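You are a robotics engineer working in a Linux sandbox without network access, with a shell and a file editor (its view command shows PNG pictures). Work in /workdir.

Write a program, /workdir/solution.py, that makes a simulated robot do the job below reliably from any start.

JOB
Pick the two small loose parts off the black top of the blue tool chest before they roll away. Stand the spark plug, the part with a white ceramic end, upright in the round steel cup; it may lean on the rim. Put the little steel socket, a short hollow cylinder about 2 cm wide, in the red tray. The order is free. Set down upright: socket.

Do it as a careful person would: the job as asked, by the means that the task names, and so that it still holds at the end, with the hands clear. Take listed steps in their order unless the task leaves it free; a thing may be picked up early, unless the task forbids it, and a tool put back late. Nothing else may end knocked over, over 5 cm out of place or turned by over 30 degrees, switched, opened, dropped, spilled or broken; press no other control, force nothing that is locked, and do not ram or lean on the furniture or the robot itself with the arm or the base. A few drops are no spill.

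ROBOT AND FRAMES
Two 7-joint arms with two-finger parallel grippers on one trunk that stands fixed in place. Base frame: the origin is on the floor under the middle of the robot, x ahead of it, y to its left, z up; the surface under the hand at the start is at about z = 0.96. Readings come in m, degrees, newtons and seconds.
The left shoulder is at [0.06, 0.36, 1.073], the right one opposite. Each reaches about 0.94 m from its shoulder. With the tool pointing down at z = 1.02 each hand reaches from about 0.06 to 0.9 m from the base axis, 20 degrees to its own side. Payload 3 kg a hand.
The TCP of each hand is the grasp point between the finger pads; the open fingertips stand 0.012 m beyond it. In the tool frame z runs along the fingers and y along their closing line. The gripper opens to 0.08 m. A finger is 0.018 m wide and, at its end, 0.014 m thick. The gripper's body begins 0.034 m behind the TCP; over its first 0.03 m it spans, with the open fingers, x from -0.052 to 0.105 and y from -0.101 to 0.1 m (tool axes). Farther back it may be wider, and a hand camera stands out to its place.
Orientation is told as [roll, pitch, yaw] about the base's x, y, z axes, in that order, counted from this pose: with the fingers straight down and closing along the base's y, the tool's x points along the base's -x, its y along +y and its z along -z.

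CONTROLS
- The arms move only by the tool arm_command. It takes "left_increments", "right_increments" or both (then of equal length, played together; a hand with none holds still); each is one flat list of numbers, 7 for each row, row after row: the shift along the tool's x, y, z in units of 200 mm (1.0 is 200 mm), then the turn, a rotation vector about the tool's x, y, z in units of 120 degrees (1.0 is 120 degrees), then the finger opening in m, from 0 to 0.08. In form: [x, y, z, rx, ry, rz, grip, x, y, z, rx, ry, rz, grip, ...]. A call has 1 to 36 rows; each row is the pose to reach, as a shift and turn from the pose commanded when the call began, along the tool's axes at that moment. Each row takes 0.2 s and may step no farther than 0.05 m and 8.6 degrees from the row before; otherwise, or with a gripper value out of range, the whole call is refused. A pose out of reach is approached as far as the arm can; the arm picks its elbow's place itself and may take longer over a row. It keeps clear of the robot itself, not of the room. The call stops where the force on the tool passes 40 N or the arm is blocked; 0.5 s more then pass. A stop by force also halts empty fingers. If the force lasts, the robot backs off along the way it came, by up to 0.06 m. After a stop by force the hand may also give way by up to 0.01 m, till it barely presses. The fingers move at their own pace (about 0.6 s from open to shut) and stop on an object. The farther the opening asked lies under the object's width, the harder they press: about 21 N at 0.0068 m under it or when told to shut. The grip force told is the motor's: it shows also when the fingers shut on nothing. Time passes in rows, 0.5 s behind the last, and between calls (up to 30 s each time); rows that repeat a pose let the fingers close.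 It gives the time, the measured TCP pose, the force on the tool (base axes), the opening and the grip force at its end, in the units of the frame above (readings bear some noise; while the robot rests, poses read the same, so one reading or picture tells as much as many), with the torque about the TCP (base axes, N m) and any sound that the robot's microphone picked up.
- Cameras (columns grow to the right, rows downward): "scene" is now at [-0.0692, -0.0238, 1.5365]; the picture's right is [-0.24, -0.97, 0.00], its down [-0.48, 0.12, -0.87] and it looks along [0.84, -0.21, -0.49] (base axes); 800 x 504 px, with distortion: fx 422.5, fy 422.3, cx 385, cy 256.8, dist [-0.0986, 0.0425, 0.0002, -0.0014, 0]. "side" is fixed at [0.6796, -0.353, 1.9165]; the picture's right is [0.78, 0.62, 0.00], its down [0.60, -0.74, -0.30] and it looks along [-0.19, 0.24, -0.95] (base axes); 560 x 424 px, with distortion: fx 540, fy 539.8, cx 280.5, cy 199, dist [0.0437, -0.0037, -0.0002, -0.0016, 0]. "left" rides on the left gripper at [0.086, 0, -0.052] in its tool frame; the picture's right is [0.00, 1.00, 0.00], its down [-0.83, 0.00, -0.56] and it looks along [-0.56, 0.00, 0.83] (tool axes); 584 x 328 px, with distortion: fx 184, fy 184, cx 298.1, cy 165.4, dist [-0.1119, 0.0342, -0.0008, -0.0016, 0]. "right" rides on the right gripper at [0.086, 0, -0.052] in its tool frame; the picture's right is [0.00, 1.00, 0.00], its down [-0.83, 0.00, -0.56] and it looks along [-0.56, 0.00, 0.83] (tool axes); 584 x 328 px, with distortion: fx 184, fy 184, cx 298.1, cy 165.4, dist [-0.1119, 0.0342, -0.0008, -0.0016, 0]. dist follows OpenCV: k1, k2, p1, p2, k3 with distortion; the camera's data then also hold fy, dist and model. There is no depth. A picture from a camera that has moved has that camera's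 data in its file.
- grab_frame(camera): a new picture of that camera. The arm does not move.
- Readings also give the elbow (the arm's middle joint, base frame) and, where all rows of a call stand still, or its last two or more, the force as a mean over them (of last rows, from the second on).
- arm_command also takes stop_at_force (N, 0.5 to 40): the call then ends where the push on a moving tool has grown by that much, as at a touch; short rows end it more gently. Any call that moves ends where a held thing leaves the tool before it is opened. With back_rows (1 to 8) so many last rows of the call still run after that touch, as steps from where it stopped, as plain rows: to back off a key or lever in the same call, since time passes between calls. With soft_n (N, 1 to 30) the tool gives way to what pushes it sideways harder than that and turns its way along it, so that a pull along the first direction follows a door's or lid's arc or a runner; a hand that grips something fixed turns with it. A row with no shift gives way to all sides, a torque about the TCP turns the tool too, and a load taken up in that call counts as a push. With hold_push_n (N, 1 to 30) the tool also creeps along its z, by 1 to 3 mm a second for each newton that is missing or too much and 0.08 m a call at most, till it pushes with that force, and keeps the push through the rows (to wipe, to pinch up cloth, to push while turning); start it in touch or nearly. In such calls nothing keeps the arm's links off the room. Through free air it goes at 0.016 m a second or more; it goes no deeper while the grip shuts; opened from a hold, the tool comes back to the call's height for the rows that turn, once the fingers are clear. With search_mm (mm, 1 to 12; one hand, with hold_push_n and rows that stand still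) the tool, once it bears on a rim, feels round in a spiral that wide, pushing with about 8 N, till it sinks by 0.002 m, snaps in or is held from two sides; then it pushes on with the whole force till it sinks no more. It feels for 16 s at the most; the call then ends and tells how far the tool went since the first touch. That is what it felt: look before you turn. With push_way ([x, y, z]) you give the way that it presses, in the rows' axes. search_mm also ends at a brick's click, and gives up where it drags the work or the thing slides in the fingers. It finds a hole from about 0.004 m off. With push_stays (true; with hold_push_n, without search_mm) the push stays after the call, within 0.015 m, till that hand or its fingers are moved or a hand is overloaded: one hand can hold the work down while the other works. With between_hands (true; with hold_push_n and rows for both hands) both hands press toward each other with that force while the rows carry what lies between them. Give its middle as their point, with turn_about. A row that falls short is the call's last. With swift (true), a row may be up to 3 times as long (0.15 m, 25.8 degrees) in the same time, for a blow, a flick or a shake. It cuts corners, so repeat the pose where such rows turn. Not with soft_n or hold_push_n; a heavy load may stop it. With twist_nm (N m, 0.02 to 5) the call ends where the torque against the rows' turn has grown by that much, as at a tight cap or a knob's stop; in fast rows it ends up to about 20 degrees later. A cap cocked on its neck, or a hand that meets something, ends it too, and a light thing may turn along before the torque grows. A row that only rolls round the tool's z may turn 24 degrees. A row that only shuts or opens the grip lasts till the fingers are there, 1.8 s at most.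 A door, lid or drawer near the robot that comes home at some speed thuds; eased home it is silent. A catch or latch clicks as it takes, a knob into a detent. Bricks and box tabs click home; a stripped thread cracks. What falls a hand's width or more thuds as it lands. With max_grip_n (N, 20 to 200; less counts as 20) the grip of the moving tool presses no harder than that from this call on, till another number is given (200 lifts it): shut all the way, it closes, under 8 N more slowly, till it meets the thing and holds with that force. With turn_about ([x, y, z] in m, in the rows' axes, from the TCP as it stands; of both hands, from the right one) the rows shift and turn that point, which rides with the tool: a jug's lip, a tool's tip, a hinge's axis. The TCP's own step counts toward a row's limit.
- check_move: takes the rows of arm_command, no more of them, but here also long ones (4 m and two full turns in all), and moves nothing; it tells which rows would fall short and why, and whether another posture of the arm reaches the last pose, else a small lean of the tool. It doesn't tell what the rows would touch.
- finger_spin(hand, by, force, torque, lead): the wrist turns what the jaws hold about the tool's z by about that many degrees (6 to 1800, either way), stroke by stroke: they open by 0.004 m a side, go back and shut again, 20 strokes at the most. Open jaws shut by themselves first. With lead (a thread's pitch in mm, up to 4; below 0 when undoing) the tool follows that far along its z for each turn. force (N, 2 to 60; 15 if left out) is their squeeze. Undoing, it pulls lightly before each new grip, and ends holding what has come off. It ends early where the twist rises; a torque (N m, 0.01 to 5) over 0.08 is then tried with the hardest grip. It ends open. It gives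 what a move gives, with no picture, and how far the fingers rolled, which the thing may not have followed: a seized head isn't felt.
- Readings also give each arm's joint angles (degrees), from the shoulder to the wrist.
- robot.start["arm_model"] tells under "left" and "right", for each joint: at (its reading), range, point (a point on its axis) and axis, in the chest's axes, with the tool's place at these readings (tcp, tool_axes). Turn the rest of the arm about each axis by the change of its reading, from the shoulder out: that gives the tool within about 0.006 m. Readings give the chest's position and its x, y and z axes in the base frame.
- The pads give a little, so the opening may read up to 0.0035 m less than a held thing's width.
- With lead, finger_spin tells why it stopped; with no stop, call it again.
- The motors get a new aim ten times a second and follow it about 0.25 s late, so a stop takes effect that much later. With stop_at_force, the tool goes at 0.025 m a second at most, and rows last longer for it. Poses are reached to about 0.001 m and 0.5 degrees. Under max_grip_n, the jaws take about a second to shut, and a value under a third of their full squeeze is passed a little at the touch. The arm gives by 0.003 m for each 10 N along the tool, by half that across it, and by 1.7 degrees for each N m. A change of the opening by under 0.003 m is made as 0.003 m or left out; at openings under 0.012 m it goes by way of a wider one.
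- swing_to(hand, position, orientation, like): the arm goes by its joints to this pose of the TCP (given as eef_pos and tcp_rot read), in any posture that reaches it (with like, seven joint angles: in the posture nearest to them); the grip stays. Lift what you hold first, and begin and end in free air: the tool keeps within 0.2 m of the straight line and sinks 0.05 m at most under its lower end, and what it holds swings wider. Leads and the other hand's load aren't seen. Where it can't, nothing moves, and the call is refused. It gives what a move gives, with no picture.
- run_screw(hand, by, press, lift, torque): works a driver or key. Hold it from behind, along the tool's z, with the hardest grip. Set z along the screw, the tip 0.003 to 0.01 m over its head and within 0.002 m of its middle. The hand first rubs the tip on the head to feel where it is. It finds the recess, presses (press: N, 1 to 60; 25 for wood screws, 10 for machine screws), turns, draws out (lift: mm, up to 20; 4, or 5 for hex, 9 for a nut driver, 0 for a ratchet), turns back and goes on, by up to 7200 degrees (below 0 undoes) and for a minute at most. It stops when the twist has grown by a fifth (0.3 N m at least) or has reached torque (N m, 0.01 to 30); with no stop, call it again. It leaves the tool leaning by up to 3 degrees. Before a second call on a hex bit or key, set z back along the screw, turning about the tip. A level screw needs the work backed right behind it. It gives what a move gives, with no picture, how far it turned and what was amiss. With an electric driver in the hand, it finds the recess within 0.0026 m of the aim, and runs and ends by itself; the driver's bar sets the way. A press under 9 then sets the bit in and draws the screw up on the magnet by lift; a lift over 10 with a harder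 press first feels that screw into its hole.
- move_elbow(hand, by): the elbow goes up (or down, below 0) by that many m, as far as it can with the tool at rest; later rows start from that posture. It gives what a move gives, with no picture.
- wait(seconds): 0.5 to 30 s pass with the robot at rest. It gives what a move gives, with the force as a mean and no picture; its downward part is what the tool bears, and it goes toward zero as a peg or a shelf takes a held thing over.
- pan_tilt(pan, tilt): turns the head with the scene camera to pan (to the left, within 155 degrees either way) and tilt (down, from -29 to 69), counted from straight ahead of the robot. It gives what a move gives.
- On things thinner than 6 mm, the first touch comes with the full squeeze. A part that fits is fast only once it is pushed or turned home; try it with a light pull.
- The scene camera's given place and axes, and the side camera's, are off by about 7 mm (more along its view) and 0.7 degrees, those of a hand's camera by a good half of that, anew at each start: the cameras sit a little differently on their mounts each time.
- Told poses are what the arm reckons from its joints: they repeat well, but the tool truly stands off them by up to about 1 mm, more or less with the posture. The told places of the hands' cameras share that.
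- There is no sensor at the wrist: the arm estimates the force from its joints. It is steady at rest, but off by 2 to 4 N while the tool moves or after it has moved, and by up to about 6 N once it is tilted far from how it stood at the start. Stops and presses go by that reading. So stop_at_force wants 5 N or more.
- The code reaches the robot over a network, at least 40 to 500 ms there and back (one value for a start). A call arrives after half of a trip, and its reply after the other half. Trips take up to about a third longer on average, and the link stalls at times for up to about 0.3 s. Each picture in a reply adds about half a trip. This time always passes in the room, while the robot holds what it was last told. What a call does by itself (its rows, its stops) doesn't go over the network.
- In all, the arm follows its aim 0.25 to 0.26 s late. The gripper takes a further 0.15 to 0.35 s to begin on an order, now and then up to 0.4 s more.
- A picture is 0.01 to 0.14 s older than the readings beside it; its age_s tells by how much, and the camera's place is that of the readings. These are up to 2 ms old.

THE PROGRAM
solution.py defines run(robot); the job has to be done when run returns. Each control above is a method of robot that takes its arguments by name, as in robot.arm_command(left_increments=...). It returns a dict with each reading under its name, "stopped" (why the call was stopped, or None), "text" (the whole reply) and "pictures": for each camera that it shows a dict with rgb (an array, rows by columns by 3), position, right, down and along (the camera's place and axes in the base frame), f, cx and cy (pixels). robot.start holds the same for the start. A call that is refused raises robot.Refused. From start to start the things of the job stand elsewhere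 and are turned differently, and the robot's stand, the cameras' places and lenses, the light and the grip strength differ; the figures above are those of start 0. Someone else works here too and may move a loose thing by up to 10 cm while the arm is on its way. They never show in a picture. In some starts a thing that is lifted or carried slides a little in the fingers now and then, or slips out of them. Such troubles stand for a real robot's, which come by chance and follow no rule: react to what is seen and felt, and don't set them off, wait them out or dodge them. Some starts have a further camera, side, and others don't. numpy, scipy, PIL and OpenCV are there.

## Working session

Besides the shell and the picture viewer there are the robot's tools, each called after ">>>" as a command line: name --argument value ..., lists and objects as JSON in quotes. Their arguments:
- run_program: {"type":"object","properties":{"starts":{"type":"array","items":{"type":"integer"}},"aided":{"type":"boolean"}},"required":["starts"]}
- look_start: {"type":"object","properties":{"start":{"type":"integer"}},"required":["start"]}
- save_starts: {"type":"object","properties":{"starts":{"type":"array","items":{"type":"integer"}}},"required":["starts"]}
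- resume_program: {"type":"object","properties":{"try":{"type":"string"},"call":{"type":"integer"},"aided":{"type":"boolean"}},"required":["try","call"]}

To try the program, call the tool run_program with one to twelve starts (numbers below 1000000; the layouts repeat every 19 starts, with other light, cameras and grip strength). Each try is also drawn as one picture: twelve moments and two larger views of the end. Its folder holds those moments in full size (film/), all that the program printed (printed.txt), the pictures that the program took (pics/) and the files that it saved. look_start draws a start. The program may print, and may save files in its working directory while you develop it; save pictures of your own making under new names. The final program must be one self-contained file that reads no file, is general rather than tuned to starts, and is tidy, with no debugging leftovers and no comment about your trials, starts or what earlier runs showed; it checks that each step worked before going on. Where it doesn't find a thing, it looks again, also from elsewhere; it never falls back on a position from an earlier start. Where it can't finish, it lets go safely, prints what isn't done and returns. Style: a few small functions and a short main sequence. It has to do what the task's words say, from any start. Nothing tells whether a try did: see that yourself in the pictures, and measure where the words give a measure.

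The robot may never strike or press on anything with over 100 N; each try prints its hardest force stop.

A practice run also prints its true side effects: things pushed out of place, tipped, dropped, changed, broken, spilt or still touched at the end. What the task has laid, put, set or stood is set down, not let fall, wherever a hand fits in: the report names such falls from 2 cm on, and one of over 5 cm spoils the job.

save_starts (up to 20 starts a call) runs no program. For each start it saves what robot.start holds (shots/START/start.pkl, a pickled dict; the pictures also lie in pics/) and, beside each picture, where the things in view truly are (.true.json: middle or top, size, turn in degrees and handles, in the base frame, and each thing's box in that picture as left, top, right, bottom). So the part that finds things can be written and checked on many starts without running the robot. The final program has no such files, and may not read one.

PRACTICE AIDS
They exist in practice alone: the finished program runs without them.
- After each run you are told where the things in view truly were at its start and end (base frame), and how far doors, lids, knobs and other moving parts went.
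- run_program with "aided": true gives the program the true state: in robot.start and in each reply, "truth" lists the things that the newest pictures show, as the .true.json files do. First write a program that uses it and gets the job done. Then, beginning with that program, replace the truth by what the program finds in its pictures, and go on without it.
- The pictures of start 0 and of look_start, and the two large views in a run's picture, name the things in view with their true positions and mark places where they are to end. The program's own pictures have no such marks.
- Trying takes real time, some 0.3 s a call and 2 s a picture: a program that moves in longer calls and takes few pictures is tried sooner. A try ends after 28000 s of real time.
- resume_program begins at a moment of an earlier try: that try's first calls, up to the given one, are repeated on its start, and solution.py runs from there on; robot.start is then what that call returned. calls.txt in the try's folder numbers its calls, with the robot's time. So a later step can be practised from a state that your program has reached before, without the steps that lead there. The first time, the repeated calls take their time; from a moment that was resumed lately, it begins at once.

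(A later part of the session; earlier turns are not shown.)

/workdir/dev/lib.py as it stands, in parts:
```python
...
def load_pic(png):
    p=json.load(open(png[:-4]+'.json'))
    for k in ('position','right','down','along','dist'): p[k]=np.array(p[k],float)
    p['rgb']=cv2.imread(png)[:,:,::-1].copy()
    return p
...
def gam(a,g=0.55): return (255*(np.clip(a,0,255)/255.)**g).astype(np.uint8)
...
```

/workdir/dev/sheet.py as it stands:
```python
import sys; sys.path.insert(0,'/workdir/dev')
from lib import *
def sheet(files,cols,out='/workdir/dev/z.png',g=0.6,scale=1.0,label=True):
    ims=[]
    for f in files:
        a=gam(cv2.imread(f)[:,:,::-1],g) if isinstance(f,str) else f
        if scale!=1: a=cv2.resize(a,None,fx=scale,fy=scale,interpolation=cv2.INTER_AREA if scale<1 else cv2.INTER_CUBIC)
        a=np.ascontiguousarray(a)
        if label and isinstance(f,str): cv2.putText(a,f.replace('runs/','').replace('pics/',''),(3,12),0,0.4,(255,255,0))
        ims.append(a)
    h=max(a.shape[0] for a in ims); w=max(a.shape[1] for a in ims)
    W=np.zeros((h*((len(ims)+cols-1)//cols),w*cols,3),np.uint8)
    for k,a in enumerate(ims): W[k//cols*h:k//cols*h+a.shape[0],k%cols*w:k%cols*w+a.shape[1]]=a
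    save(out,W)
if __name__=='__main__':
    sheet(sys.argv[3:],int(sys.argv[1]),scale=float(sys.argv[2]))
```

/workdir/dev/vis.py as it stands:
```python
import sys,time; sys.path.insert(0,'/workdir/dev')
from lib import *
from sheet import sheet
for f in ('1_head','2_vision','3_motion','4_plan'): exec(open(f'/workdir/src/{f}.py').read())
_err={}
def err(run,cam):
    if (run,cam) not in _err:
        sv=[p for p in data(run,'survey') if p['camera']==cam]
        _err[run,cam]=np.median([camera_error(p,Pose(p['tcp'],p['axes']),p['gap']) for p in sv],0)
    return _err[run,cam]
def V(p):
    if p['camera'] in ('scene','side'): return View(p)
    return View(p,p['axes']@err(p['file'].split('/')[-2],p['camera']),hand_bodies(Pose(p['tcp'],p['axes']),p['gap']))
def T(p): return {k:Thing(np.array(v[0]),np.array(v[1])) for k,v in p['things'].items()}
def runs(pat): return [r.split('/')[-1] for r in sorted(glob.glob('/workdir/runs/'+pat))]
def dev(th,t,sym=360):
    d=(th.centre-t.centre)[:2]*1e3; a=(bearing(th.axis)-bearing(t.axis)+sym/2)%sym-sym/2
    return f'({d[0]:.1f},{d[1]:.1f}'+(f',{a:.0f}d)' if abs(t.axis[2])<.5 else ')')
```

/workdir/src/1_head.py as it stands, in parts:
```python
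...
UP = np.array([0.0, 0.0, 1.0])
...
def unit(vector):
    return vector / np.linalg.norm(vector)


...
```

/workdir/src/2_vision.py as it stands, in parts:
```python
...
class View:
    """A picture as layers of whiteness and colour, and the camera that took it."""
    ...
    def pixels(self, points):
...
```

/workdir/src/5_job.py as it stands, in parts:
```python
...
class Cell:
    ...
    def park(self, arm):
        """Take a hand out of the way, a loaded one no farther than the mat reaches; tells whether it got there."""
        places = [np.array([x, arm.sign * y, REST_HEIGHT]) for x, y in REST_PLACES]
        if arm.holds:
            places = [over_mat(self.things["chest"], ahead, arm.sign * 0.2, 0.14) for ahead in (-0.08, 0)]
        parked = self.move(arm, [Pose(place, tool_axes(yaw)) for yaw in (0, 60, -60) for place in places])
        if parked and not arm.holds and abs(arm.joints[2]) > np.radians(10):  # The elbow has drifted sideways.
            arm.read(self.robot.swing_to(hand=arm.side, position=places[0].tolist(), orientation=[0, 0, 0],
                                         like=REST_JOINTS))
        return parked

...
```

>>> run_program --starts '[100,101,102,103,104,105,106,107,108,109]'

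```text
start 100: the program ran to its end; ended at 204 s after 82 calls; force stops 0; side effects: none; picture: runs/027_start100/film.png
truly, at the start (base frame, m): spark plug middle [0.719, -0.3, 0.969], turned 90.0 degrees; steel cup middle [0.882, -0.178, 0.99], turned 65.0 degrees; three-eighths drive socket middle [0.763, -0.204, 0.974], turned -9.0 degrees; red tray middle [0.7, 0.06, 0.971], turned 86.0 degrees; top tool chest drawer middle [0.619, -0.1, 0.872], slid to 0.0 (shut 0.0, open 0.375)
truly, at the end (base frame, m): spark plug middle [0.875, -0.177, 1.005], turned 94.0 degrees; steel cup middle [0.882, -0.178, 0.99], turned 65.0 degrees; three-eighths drive socket middle [0.704, 0.058, 0.978], turned -8.0 degrees; red tray middle [0.7, 0.06, 0.971], turned 86.0 degrees
truly, parts that move: top tool chest drawer slides from 0 (shut) to 375 (open) mm: 0 at the start, 0 to 0 on the way, 0 at the end; second tool chest drawer slides from 0 (shut) to 375 (open) mm: 0 at the start, 0 to 0 on the way, 0 at the end; third tool chest drawer slides from 0 (shut) to 375 (open) mm: 0 at the start, 0 to 0 on the way, 0 at the end; fourth tool chest drawer slides from 0 (shut) to 375 (open) mm: 0 at the start, 0 to 0 on the way, 0 at the end
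Looking again: the socket is not where it was
The plug stands in the cup and the socket in the tray.

start 101: the program ran to its end; ended at 286 s after 128 calls; force stops 0; side effects: none; picture: runs/027_start101/film.png
truly, at the start (base frame, m): spark plug middle [0.669, -0.35, 0.969], turned 90.0 degrees; steel cup middle [0.733, -0.228, 0.99], turned 97.0 degrees; three-eighths drive socket middle [0.678, -0.159, 0.974], turned 5.0 degrees; red tray middle [0.515, -0.067, 0.971], turned -75.0 degrees
truly, at the end (base frame, m): spark plug middle [0.732, -0.228, 1.005], turned 78.0 degrees; steel cup middle [0.733, -0.228, 0.99], turned 97.0 degrees; three-eighths drive socket middle [0.509, -0.069, 0.978], turned 22.0 degrees; red tray middle [0.514, -0.067, 0.971], turned -76.0 degrees; cam bearing cap middle [0.43, 0.58, 0.891], turned 75.0 degrees; cam bearing cap middle [0.485, 0.58, 0.891], turned 89.0 degrees; cam bearing cap middle [0.54, 0.58, 0.891], turned 103.0 degrees
truly, parts that move: top tool chest drawer slides from 0 (shut) to 375 (open) mm: 0 at the start, 0 to 0 on the way, 0 at the end; second tool chest drawer slides from 0 (shut) to 375 (open) mm: 0 at the start, 0 to 0 on the way, 0 at the end; third tool chest drawer slides from 0 (shut) to 375 (open) mm: 0 at the start, 0 to 0 on the way, 0 at the end; fourth tool chest drawer slides from 0 (shut) to 375 (open) mm: 0 at the start, 0 to 0 on the way, 0 at the end
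Looking again: the socket is not in the fingers
Looking again: the socket is not in the fingers
The plug stands in the cup and the socket in the tray.

start 102: the program ran to its end; ended at 117 s after 52 calls; force stops 0; side effects: none; picture: runs/027_start102/film.png
truly, at the start (base frame, m): spark plug middle [0.669, -0.35, 0.969], turned 90.0 degrees; steel cup middle [0.648, -0.22, 0.99], turned 90.0 degrees; three-eighths drive socket middle [0.64, -0.288, 0.974], turned 5.0 degrees; red tray middle [0.589, -0.042, 0.971], turned -86.0 degrees
truly, at the end (base frame, m): spark plug middle [0.646, -0.222, 1.005], turned 154.0 degrees; steel cup middle [0.648, -0.22, 0.99], turned 90.0 degrees; three-eighths drive socket middle [0.587, -0.045, 0.978], turned -41.0 degrees; red tray middle [0.589, -0.042, 0.971], turned -86.0 degrees; cam bearing cap middle [0.43, 0.58, 0.891], turned 75.0 degrees; cam bearing cap middle [0.485, 0.58, 0.891], turned 89.0 degrees; cam bearing cap middle [0.54, 0.58, 0.891], turned 103.0 degrees
truly, parts that move: top tool chest drawer slides from 0 (shut) to 375 (open) mm: 0 at the start, 0 to 0 on the way, 0 at the end; second tool chest drawer slides from 0 (shut) to 375 (open) mm: 0 at the start, 0 to 0 on the way, 0 at the end; third tool chest drawer slides from 0 (shut) to 375 (open) mm: 0 at the start, 0 to 0 on the way, 0 at the end; fourth tool chest drawer slides from 0 (shut) to 375 (open) mm: 0 at the start, 0 to 0 on the way, 0 at the end
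The plug stands in the cup and the socket in the tray.

start 103: the program ran to its end; ended at 167 s after 80 calls; force stops 0; side effects: none; picture: runs/027_start103/film.png
truly, at the start (base frame, m): spark plug middle [0.619, -0.3, 0.969], turned 90.0 degrees; steel cup middle [0.434, -0.15, 0.99], turned 51.0 degrees; three-eighths drive socket middle [0.519, -0.117, 0.974], turned -108.0 degrees; red tray middle [0.694, 0.05, 0.971], turned -172.0 degrees; top tool chest drawer middle [0.519, -0.1, 0.872], slid to 0.0 (shut 0.0, open 0.375)
truly, at the end (base frame, m): spark plug middle [0.475, -0.233, 1.005], turned 53.0 degrees; steel cup middle [0.472, -0.231, 0.99], turned 51.0 degrees; three-eighths drive socket middle [0.694, 0.048, 0.978], turned -94.0 degrees; red tray middle [0.694, 0.05, 0.971], turned -172.0 degrees
truly, parts that move: top tool chest drawer slides from 0 (shut) to 375 (open) mm: 0 at the start, 0 to 0 on the way, 0 at the end; second tool chest drawer slides from 0 (shut) to 375 (open) mm: 0 at the start, 0 to 0 on the way, 0 at the end; third tool chest drawer slides from 0 (shut) to 375 (open) mm: 0 at the start, 0 to 0 on the way, 0 at the end; fourth tool chest drawer slides from 0 (shut) to 375 (open) mm: 0 at the start, 0 to 0 on the way, 0 at the end
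Looking again: the cup is not where it was
The plug stands in the cup and the socket in the tray.

start 104: the program ran to its end; ended at 363 s after 162 calls; force stops 0; side effects: none; picture: runs/027_start104/film.png
truly, at the start (base frame, m): spark plug middle [0.669, -0.3, 0.969], turned 90.0 degrees; steel cup middle [0.546, -0.16, 0.99], turned 33.0 degrees; three-eighths drive socket middle [0.747, -0.019, 0.974], turned 57.0 degrees; red tray middle [0.538, 0.145, 0.971], turned 111.0 degrees; top tool chest drawer middle [0.569, -0.1, 0.872], slid to 0.0 (shut 0.0, open 0.375)
truly, at the end (base frame, m): spark plug middle [0.543, -0.165, 1.005], turned 172.0 degrees; steel cup middle [0.546, -0.16, 0.99], turned 33.0 degrees; three-eighths drive socket middle [0.538, 0.142, 0.978], turned 51.0 degrees; red tray middle [0.538, 0.145, 0.971], turned 111.0 degrees
truly, parts that move: top tool chest drawer slides from 0 (shut) to 375 (open) mm: 0 at the start, 0 to 0 on the way, 0 at the end; second tool chest drawer slides from 0 (shut) to 375 (open) mm: 0 at the start, 0 to 0 on the way, 0 at the end; third tool chest drawer slides from 0 (shut) to 375 (open) mm: 0 at the start, 0 to 0 on the way, 0 at the end; fourth tool chest drawer slides from 0 (shut) to 375 (open) mm: 0 at the start, 0 to 0 on the way, 0 at the end
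Looking again: the socket is not in the fingers
Looking again: the socket is not in the fingers
Looking again: the socket is not in the fingers
The plug stands in the cup and the socket in the tray.

start 105: the program ran to its end; ended at 135 s after 51 calls; force stops 0; side effects: none; picture: runs/027_start105/film.png
truly, at the start (base frame, m): spark plug middle [0.669, -0.3, 0.969], turned 90.0 degrees; steel cup middle [0.809, -0.188, 0.99], turned 107.0 degrees; three-eighths drive socket middle [0.709, -0.002, 0.974], turned -27.0 degrees; red tray middle [0.645, 0.148, 0.971], turned 109.0 degrees; top tool chest drawer middle [0.569, -0.1, 0.872], slid to 0.0 (shut 0.0, open 0.375); sanding block middle [0.808, -0.07, 0.971], turned 90.0 degrees
truly, at the end (base frame, m): spark plug middle [0.805, -0.187, 1.005], turned 79.0 degrees; steel cup middle [0.809, -0.188, 0.99], turned 107.0 degrees; three-eighths drive socket middle [0.646, 0.148, 0.978], turned -26.0 degrees; red tray middle [0.645, 0.148, 0.971], turned 109.0 degrees
truly, parts that move: top tool chest drawer slides from 0 (shut) to 375 (open) mm: 0 at the start, 0 to 0 on the way, 0 at the end; second tool chest drawer slides from 0 (shut) to 375 (open) mm: 0 at the start, 0 to 0 on the way, 0 at the end; third tool chest drawer slides from 0 (shut) to 375 (open) mm: 0 at the start, 0 to 0 on the way, 0 at the end; fourth tool chest drawer slides from 0 (shut) to 375 (open) mm: 0 at the start, 0 to 0 on the way, 0 at the end
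The plug stands in the cup and the socket in the tray.

start 106: the program ran to its end; ended at 120 s after 51 calls; force stops 0; side effects: none; picture: runs/027_start106/film.png
truly, at the start (base frame, m): spark plug middle [0.669, -0.3, 0.969], turned 90.0 degrees; steel cup middle [0.603, -0.165, 0.99], turned 30.0 degrees; three-eighths drive socket middle [0.803, -0.192, 0.974], turned 87.0 degrees; red tray middle [0.544, 0.133, 0.971], turned -83.0 degrees; top tool chest drawer middle [0.569, -0.1, 0.872], slid to 0.0 (shut 0.0, open 0.375)
truly, at the end (base frame, m): spark plug middle [0.604, -0.164, 1.005], turned 157.0 degrees; steel cup middle [0.603, -0.165, 0.99], turned 30.0 degrees; three-eighths drive socket middle [0.544, 0.134, 0.978], turned 87.0 degrees; red tray middle [0.544, 0.133, 0.971], turned -83.0 degrees
truly, parts that move: top tool chest drawer slides from 0 (shut) to 375 (open) mm: 0 at the start, 0 to 0 on the way, 0 at the end; second tool chest drawer slides from 0 (shut) to 375 (open) mm: 0 at the start, 0 to 0 on the way, 0 at the end; third tool chest drawer slides from 0 (shut) to 375 (open) mm: 0 at the start, 0 to 0 on the way, 0 at the end; fourth tool chest drawer slides from 0 (shut) to 375 (open) mm: 0 at the start, 0 to 0 on the way, 0 at the end
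The plug stands in the cup and the socket in the tray.

start 107: the program ran to its end; ended at 217 s after 86 calls; force stops 0; side effects: none; picture: runs/027_start107/film.png
truly, at the start (base frame, m): spark plug middle [0.719, -0.3, 0.969], turned 90.0 degrees; steel cup middle [0.638, -0.153, 0.99], turned 166.0 degrees; three-eighths drive socket middle [0.524, -0.048, 0.974], turned -118.0 degrees; red tray middle [0.599, 0.085, 0.971], turned -60.0 degrees; top tool chest drawer middle [0.619, -0.1, 0.872], slid to 0.0 (shut 0.0, open 0.375)
truly, at the end (base frame, m): spark plug middle [0.638, -0.15, 1.005], turned 156.0 degrees; steel cup middle [0.638, -0.153, 0.99], turned 166.0 degrees; three-eighths drive socket middle [0.6, 0.084, 0.978], turned -105.0 degrees; red tray middle [0.599, 0.085, 0.971], turned -60.0 degrees
truly, parts that move: top tool chest drawer slides from 0 (shut) to 375 (open) mm: 0 at the start, 0 to 0 on the way, 0 at the end; second tool chest drawer slides from 0 (shut) to 375 (open) mm: 0 at the start, 0 to 0 on the way, 0 at the end; third tool chest drawer slides from 0 (shut) to 375 (open) mm: 0 at the start, 0 to 0 on the way, 0 at the end; fourth tool chest drawer slides from 0 (shut) to 375 (open) mm: 0 at the start, 0 to 0 on the way, 0 at the end
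Looking again: the socket is not where it was
The plug stands in the cup and the socket in the tray.

start 108: the program ran to its end; ended at 148 s after 65 calls; force stops 0; side effects: none; picture: runs/027_start108/film.png
truly, at the start (base frame, m): spark plug middle [0.619, -0.35, 0.969], turned 90.0 degrees; steel cup middle [0.633, -0.221, 0.99], turned -92.0 degrees; three-eighths drive socket middle [0.486, 0.086, 0.974], turned 104.0 degrees; red tray middle [0.542, -0.094, 0.971], turned 178.0 degrees; sanding block middle [0.758, -0.12, 0.971], turned 90.0 degrees; top tool chest drawer middle [0.519, -0.15, 0.872], slid to 0.0 (shut 0.0, open 0.375)
truly, at the end (base frame, m): spark plug middle [0.633, -0.221, 1.005], turned 94.0 degrees; steel cup middle [0.633, -0.221, 0.99], turned -93.0 degrees; three-eighths drive socket middle [0.542, -0.096, 0.978], turned 108.0 degrees; red tray middle [0.542, -0.094, 0.971], turned 178.0 degrees; cam bearing cap middle [0.435, 0.58, 0.891], turned 89.0 degrees; cam bearing cap middle [0.49, 0.58, 0.891], turned 103.0 degrees; cam bearing cap middle [0.38, 0.58, 0.891], turned 75.0 degrees; cam bearing cap middle [0.545, 0.58, 0.891], turned 87.0 degrees
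truly, parts that move: top tool chest drawer slides from 0 (shut) to 375 (open) mm: 0 at the start, 0 to 0 on the way, 0 at the end; second tool chest drawer slides from 0 (shut) to 375 (open) mm: 0 at the start, 0 to 0 on the way, 0 at the end; third tool chest drawer slides from 0 (shut) to 375 (open) mm: 0 at the start, 0 to 0 on the way, 0 at the end; fourth tool chest drawer slides from 0 (shut) to 375 (open) mm: 0 at the start, 0 to 0 on the way, 0 at the end
The plug stands in the cup and the socket in the tray.

start 109: the program ran to its end; ended at 282 s after 116 calls; force stops 0; side effects: none; picture: runs/027_start109/film.png
truly, at the start (base frame, m): spark plug middle [0.669, -0.35, 0.969], turned 90.0 degrees; steel cup middle [0.815, -0.23, 0.99], turned -43.0 degrees; three-eighths drive socket middle [0.525, -0.066, 0.974], turned 134.0 degrees; red tray middle [0.528, 0.114, 0.971], turned 3.0 degrees
truly, at the end (base frame, m): spark plug middle [0.814, -0.231, 1.005], turned 81.0 degrees; steel cup middle [0.815, -0.23, 0.99], turned -43.0 degrees; three-eighths drive socket middle [0.525, 0.113, 0.978], turned 172.0 degrees; red tray middle [0.528, 0.114, 0.971], turned 3.0 degrees; cam bearing cap middle [0.43, 0.58, 0.891], turned 75.0 degrees; cam bearing cap middle [0.485, 0.58, 0.891], turned 89.0 degrees; cam bearing cap middle [0.54, 0.58, 0.891], turned 103.0 degrees
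truly, parts that move: top tool chest drawer slides from 0 (shut) to 375 (open) mm: 0 at the start, 0 to 0 on the way, 0 at the end; second tool chest drawer slides from 0 (shut) to 375 (open) mm: 0 at the start, 0 to 0 on the way, 0 at the end; third tool chest drawer slides from 0 (shut) to 375 (open) mm: 0 at the start, 0 to 0 on the way, 0 at the end; fourth tool chest drawer slides from 0 (shut) to 375 (open) mm: 0 at the start, 0 to 0 on the way, 0 at the end
Looking again: the socket is not in the fingers
Looking again: the socket is not in the fingers
The plug stands in the cup and the socket in the tray.
```

```bash
cd /workdir/dev; ls ../runs/027_start101/pics | tail -6; cat > ends.py <<'E'
from vis import *
import re
def end_crop(p,P,half,size=128):
    v=View(p); d=unit(P-v.place); r=unit(np.cross(d,UP)); dn=np.cross(d,r); a=np.linspace(-half,half,size)
    u,w=v.pixels(P+a[None,:,None]*r+a[:,None,None]*dn); return gam(cv2.remap(p['rgb'],u,w,cv2.INTER_CUBIC),.6)
plugs,socks=[],[]
for run in runs(sys.argv[1]):
    ps=[load_pic(f) for f in sorted(glob.glob(f'/workdir/runs/{run}/pics/*.png'))[-14:]]
    got={}
    for p in ps:
        if abs(p['position'][2]-1.092)<.012 and np.array(p['along'])[2]<-.5 : k='s'
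        elif 1.14<p['position'][2]<1.16: k='p'
        else: continue
        got[k]=p
    for k,L,z,half in (('p',plugs,1.03,.05),('s',socks,.992,.03)):
        p=got[k]; h=unit(p['along']*[1,1,0]); pitch=np.degrees(np.arccos(-p['along'][2]))-34
        short=.025 if pitch<7 else .055 if pitch<20 else .09 if pitch<27 else .115
        im=end_crop(p,np.r_[(p['position']+h*short)[:2],z],half); cv2.putText(im,run[9:],(2,12),0,.42,(255,255,0)); L.append(im)
sheet(plugs+socks,len(plugs))
E
python ends.py '027*'; cat ../runs/0[12]*/log.txt | grep "held socket" | sed 's/.*off mm//; s/tilt.*//' | python -c "
import sys,numpy as np
v=np.array([eval(l) for l in sys.stdin]); print(len(v),'held-socket offsets mm, percentiles 50/90/100',np.percentile(np.linalg.norm(v,axis=1),[50,90,100]).round(1))"
```

```text
150_right.json
150_right.png
154_right.json
154_right.png
157_right.json
157_right.pngTraceback (most recent call last):
  File "<string>", line 3, in <module>
    v=np.array([eval(l) for l in sys.stdin]); print(len(v),'held-socket offsets mm, percentiles 50/90/100',np.percentile(np.linalg.norm(v,axis=1),[50,90,100]).round(1))
                ~~~~^^^
  File "<string>", line 1
    [0.0, -1.0, -0.0] axis [-0.01, -0.0, -1.0] want [0.0, 0.0, -1.0] gap 0.0194
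                      ^^^^
SyntaxError: invalid syntax
```

View /workdir/dev/z.png

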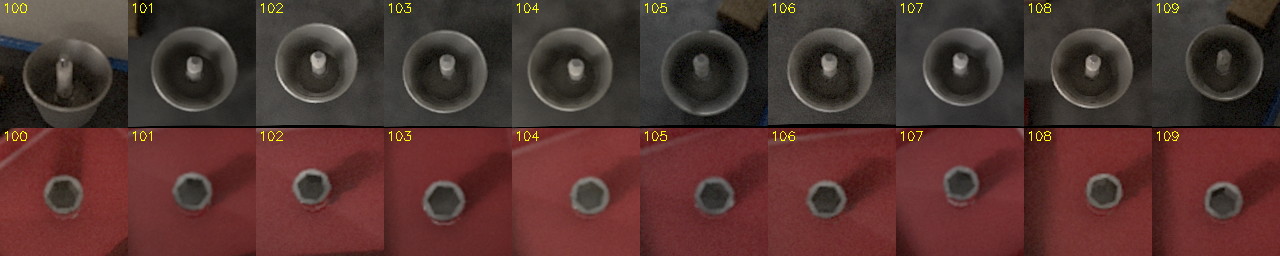

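>>> run_program --starts '[110,111,112,113,114,115,116,117,118]'

```text
start 110: the program ran to its end; ended at 184 s after 75 calls; force stops 0; side effects: none; picture: runs/028_start110/film.png
truly, at the start (base frame, m): spark plug middle [0.669, -0.3, 0.969], turned 90.0 degrees; steel cup middle [0.627, -0.169, 0.99], turned 133.0 degrees; three-eighths drive socket middle [0.518, 0.19, 0.974], turned -57.0 degrees; red tray middle [0.698, 0.107, 0.971], turned 65.0 degrees
truly, at the end (base frame, m): spark plug middle [0.626, -0.171, 1.005], turned 154.0 degrees; steel cup middle [0.627, -0.169, 0.99], turned 133.0 degrees; three-eighths drive socket middle [0.701, 0.108, 0.978], turned -60.0 degrees; red tray middle [0.698, 0.107, 0.971], turned 65.0 degrees
truly, parts that move: top tool chest drawer slides from 0 (shut) to 375 (open) mm: 0 at the start, 0 to 0 on the way, 0 at the end; second tool chest drawer slides from 0 (shut) to 375 (open) mm: 0 at the start, 0 to 0 on the way, 0 at the end; third tool chest drawer slides from 0 (shut) to 375 (open) mm: 0 at the start, 0 to 0 on the way, 0 at the end
Looking again: the socket is not where it was
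The plug stands in the cup and the socket in the tray.

start 111: the program ran to its end; ended at 164 s after 64 calls; force stops 0; side effects: none; picture: runs/028_start111/film.png
truly, at the start (base frame, m): spark plug middle [0.719, -0.3, 0.969], turned 90.0 degrees; steel cup middle [0.888, -0.195, 0.99], turned 48.0 degrees; three-eighths drive socket middle [0.556, -0.141, 0.974], turned 50.0 degrees; red tray middle [0.681, 0.071, 0.971], turned 140.0 degrees
truly, at the end (base frame, m): spark plug middle [0.886, -0.198, 1.005], turned 78.0 degrees; steel cup middle [0.888, -0.195, 0.99], turned 48.0 degrees; three-eighths drive socket middle [0.686, 0.068, 0.978], turned 60.0 degrees; red tray middle [0.681, 0.071, 0.971], turned 140.0 degrees
truly, parts that move: top tool chest drawer slides from 0 (shut) to 375 (open) mm: 0 at the start, 0 to 0 on the way, 0 at the end; second tool chest drawer slides from 0 (shut) to 375 (open) mm: 0 at the start, 0 to 0 on the way, 0 at the end; third tool chest drawer slides from 0 (shut) to 375 (open) mm: 0 at the start, 0 to 0 on the way, 0 at the end; fourth tool chest drawer slides from 0 (shut) to 375 (open) mm: 0 at the start, 0 to 0 on the way, 0 at the end
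The plug stands in the cup and the socket in the tray.

start 112: the program ran to its end; ended at 172 s after 66 calls; force stops 0; side effects: none; picture: runs/028_start112/film.png
truly, at the start (base frame, m): spark plug middle [0.669, -0.3, 0.969], turned 90.0 degrees; steel cup middle [0.748, -0.193, 0.99], turned -136.0 degrees; three-eighths drive socket middle [0.513, -0.064, 0.974], turned -152.0 degrees; red tray middle [0.698, 0.116, 0.971], turned 140.0 degrees
truly, at the end (base frame, m): spark plug middle [0.748, -0.192, 1.005], turned 154.0 degrees; steel cup middle [0.748, -0.193, 0.99], turned -136.0 degrees; three-eighths drive socket middle [0.701, 0.115, 0.978], turned -122.0 degrees; red tray middle [0.698, 0.116, 0.971], turned 140.0 degrees
truly, parts that move: top tool chest drawer slides from 0 (shut) to 375 (open) mm: 0 at the start, 0 to 0 on the way, 0 at the end; second tool chest drawer slides from 0 (shut) to 375 (open) mm: 0 at the start, 0 to 0 on the way, 0 at the end; third tool chest drawer slides from 0 (shut) to 375 (open) mm: 0 at the start, 0 to 0 on the way, 0 at the end; fourth tool chest drawer slides from 0 (shut) to 375 (open) mm: 0 at the start, 0 to 0 on the way, 0 at the end
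The plug stands in the cup and the socket in the tray.

start 113: the program ran to its end; ended at 166 s after 66 calls; force stops 0; side effects: none; picture: runs/028_start113/film.png
truly, at the start (base frame, m): spark plug middle [0.669, -0.3, 0.969], turned 90.0 degrees; steel cup middle [0.739, -0.191, 0.99], turned -122.0 degrees; three-eighths drive socket middle [0.56, 0.178, 0.974], turned -45.0 degrees; red tray middle [0.718, 0.145, 0.971], turned 110.0 degrees
truly, at the end (base frame, m): spark plug middle [0.738, -0.192, 1.005], turned 93.0 degrees; steel cup middle [0.739, -0.191, 0.99], turned -122.0 degrees; three-eighths drive socket middle [0.719, 0.148, 0.978], turned -48.0 degrees; red tray middle [0.718, 0.145, 0.971], turned 110.0 degrees
truly, parts that move: top tool chest drawer slides from 0 (shut) to 375 (open) mm: 0 at the start, 0 to 0 on the way, 0 at the end; second tool chest drawer slides from 0 (shut) to 375 (open) mm: 0 at the start, 0 to 0 on the way, 0 at the end; third tool chest drawer slides from 0 (shut) to 375 (open) mm: 0 at the start, 0 to 0 on the way, 0 at the end; fourth tool chest drawer slides from 0 (shut) to 375 (open) mm: 0 at the start, 0 to 0 on the way, 0 at the end
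The plug stands in the cup and the socket in the tray.

start 114: the program ran to its end; ended at 119 s after 53 calls; force stops 0; side effects: none; picture: runs/028_start114/film.png
truly, at the start (base frame, m): spark plug middle [0.619, -0.35, 0.969], turned 90.0 degrees; steel cup middle [0.749, -0.225, 0.99], turned 73.0 degrees; three-eighths drive socket middle [0.408, -0.209, 0.974], turned -17.0 degrees; red tray middle [0.603, 0.116, 0.971], turned 169.0 degrees
truly, at the end (base frame, m): spark plug middle [0.745, -0.224, 1.005], turned 96.0 degrees; steel cup middle [0.749, -0.225, 0.99], turned 73.0 degrees; three-eighths drive socket middle [0.604, 0.119, 0.978], turned -12.0 degrees; red tray middle [0.603, 0.116, 0.971], turned 169.0 degrees; cam bearing cap middle [0.435, 0.58, 0.891], turned 89.0 degrees; cam bearing cap middle [0.49, 0.58, 0.891], turned 103.0 degrees; cam bearing cap middle [0.38, 0.58, 0.891], turned 75.0 degrees; cam bearing cap middle [0.545, 0.58, 0.891], turned 87.0 degrees
truly, parts that move: top tool chest drawer slides from 0 (shut) to 375 (open) mm: 0 at the start, 0 to 0 on the way, 0 at the end; second tool chest drawer slides from 0 (shut) to 375 (open) mm: 0 at the start, 0 to 0 on the way, 0 at the end; third tool chest drawer slides from 0 (shut) to 375 (open) mm: 0 at the start, 0 to 0 on the way, 0 at the end; fourth tool chest drawer slides from 0 (shut) to 375 (open) mm: 0 at the start, 0 to 0 on the way, 0 at the end
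The plug stands in the cup and the socket in the tray.

start 115: the program ran to its end; ended at 189 s after 87 calls; force stops 0; side effects: none; picture: runs/028_start115/film.png
truly, at the start (base frame, m): spark plug middle [0.669, -0.35, 0.969], turned 90.0 degrees; steel cup middle [0.711, -0.237, 0.99], turned 98.0 degrees; three-eighths drive socket middle [0.639, 0.03, 0.974], turned 60.0 degrees; red tray middle [0.512, -0.008, 0.971], turned 87.0 degrees
truly, at the end (base frame, m): spark plug middle [0.709, -0.237, 1.005], turned 79.0 degrees; steel cup middle [0.711, -0.237, 0.99], turned 98.0 degrees; three-eighths drive socket middle [0.513, -0.01, 0.978], turned 60.0 degrees; red tray middle [0.512, -0.008, 0.971], turned 87.0 degrees; cam bearing cap middle [0.43, 0.58, 0.891], turned 75.0 degrees; cam bearing cap middle [0.485, 0.58, 0.891], turned 89.0 degrees; cam bearing cap middle [0.54, 0.58, 0.891], turned 103.0 degrees
truly, parts that move: top tool chest drawer slides from 0 (shut) to 375 (open) mm: 0 at the start, 0 to 0 on the way, 0 at the end; second tool chest drawer slides from 0 (shut) to 375 (open) mm: 0 at the start, 0 to 0 on the way, 0 at the end; third tool chest drawer slides from 0 (shut) to 375 (open) mm: 0 at the start, 0 to 0 on the way, 0 at the end; fourth tool chest drawer slides from 0 (shut) to 375 (open) mm: 0 at the start, 0 to 0 on the way, 0 at the end
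Looking again: the socket is not where it was
The plug stands in the cup and the socket in the tray.

start 116: the program ran to its end; ended at 1096 s after 562 calls; force stops 0; side effects: socket tipped; socket was dropped, not set down; three-eighths drive socket was let fall 7 cm into its place; picture: runs/028_start116/film.png
truly, at the start (base frame, m): spark plug middle [0.669, -0.3, 0.969], turned 90.0 degrees; steel cup middle [0.696, -0.161, 0.99], turned 164.0 degrees; three-eighths drive socket middle [0.815, -0.164, 0.974], turned 168.0 degrees; red tray middle [0.566, 0.127, 0.971], turned -5.0 degrees
truly, at the end (base frame, m): spark plug middle [0.696, -0.161, 1.005], turned 171.0 degrees; steel cup middle [0.696, -0.161, 0.99], turned 164.0 degrees; three-eighths drive socket middle [0.711, -0.117, 0.968], turned -139.0 degrees; red tray middle [0.566, 0.127, 0.971], turned -5.0 degrees
truly, parts that move: top tool chest drawer slides from 0 (shut) to 375 (open) mm: 0 at the start, 0 to 0 on the way, 0 at the end; second tool chest drawer slides from 0 (shut) to 375 (open) mm: 0 at the start, 0 to 0 on the way, 0 at the end; third tool chest drawer slides from 0 (shut) to 375 (open) mm: 0 at the start, 0 to 0 on the way, 0 at the end
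Looking again: the socket is not in the fingers
Looking again: the socket is not where it was put
Looking again: the socket is not where it was put
Looking again: the socket or the tray is not in sight
Looking again: the socket or the tray is not in sight
Looking again: the socket is not where it was put
Looking again: the socket or the tray is not in sight
Looking again: the socket is not where it was put
Looking again: the socket or the tray is not in sight
Looking again: the socket is not where it was put
Looking again: there is no safe way to take the socket
Looking again: the socket is not where it was put
Not done: the socket was not seen to stand in the tray.

start 117: the program ran to its end; ended at 129 s after 52 calls; force stops 0; side effects: none; picture: runs/028_start117/film.png
truly, at the start (base frame, m): spark plug middle [0.669, -0.3, 0.969], turned 90.0 degrees; steel cup middle [0.499, -0.151, 0.99], turned 174.0 degrees; three-eighths drive socket middle [0.738, 0.101, 0.974], turned -33.0 degrees; red tray middle [0.615, -0.087, 0.971], turned 81.0 degrees
truly, at the end (base frame, m): spark plug middle [0.5, -0.153, 1.005], turned -177.0 degrees; steel cup middle [0.499, -0.151, 0.99], turned 174.0 degrees; three-eighths drive socket middle [0.616, -0.087, 0.978], turned -34.0 degrees; red tray middle [0.615, -0.087, 0.971], turned 81.0 degrees
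truly, parts that move: top tool chest drawer slides from 0 (shut) to 375 (open) mm: 0 at the start, 0 to 0 on the way, 0 at the end; second tool chest drawer slides from 0 (shut) to 375 (open) mm: 0 at the start, 0 to 0 on the way, 0 at the end; third tool chest drawer slides from 0 (shut) to 375 (open) mm: 0 at the start, 0 to 0 on the way, 0 at the end; fourth tool chest drawer slides from 0 (shut) to 375 (open) mm: 0 at the start, 0 to 0 on the way, 0 at the end
The plug stands in the cup and the socket in the tray.

start 118: the program ran to its end; ended at 131 s after 52 calls; force stops 0; side effects: none; picture: runs/028_start118/film.png
truly, at the start (base frame, m): spark plug middle [0.669, -0.3, 0.969], turned 90.0 degrees; steel cup middle [0.619, -0.182, 0.99], turned 55.0 degrees; three-eighths drive socket middle [0.509, -0.241, 0.974], turned 39.0 degrees; red tray middle [0.646, 0.145, 0.971], turned -144.0 degrees
truly, at the end (base frame, m): spark plug middle [0.616, -0.184, 1.005], turned 154.0 degrees; steel cup middle [0.619, -0.182, 0.99], turned 55.0 degrees; three-eighths drive socket middle [0.648, 0.146, 0.978], turned 39.0 degrees; red tray middle [0.646, 0.145, 0.971], turned -144.0 degrees
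truly, parts that move: top tool chest drawer slides from 0 (shut) to 375 (open) mm: 0 at the start, 0 to 0 on the way, 0 at the end; second tool chest drawer slides from 0 (shut) to 375 (open) mm: 0 at the start, 0 to 0 on the way, 0 at the end; third tool chest drawer slides from 0 (shut) to 375 (open) mm: 0 at the start, 0 to 0 on the way, 0 at the end; fourth tool chest drawer slides from 0 (shut) to 375 (open) mm: 0 at the start, 0 to 0 on the way, 0 at the end
The plug stands in the cup and the socket in the tray.
```

```bash
cd /workdir; md5sum solution.py old/solution_v1.py; ls runs/028_start116; cat runs/028_start116/printed.txt; wc -l src/*.py
```

```text
58b07da0d7d1a9ed15eace051ee437d9  solution.py
58b07da0d7d1a9ed15eace051ee437d9  old/solution_v1.py
calls.txt
film
film.png
pics
printed.txt
solution.py
Looking again: the socket is not in the fingers
Looking again: the socket is not where it was put
Looking again: the socket is not where it was put
Looking again: the socket or the tray is not in sight
Looking again: the socket or the tray is not in sight
Looking again: the socket is not where it was put
Looking again: the socket or the tray is not in sight
Looking again: the socket is not where it was put
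Looking again: the socket or the tray is not in sight
Looking again: the socket is not where it was put
Looking again: there is no safe way to take the socket
Looking again: the socket is not where it was put
Not done: the socket was not seen to stand in the tray.
  126 src/1_head.py
  215 src/2_vision.py
  193 src/3_motion.py
  159 src/4_plan.py
  283 src/5_job.py
  976 total
```

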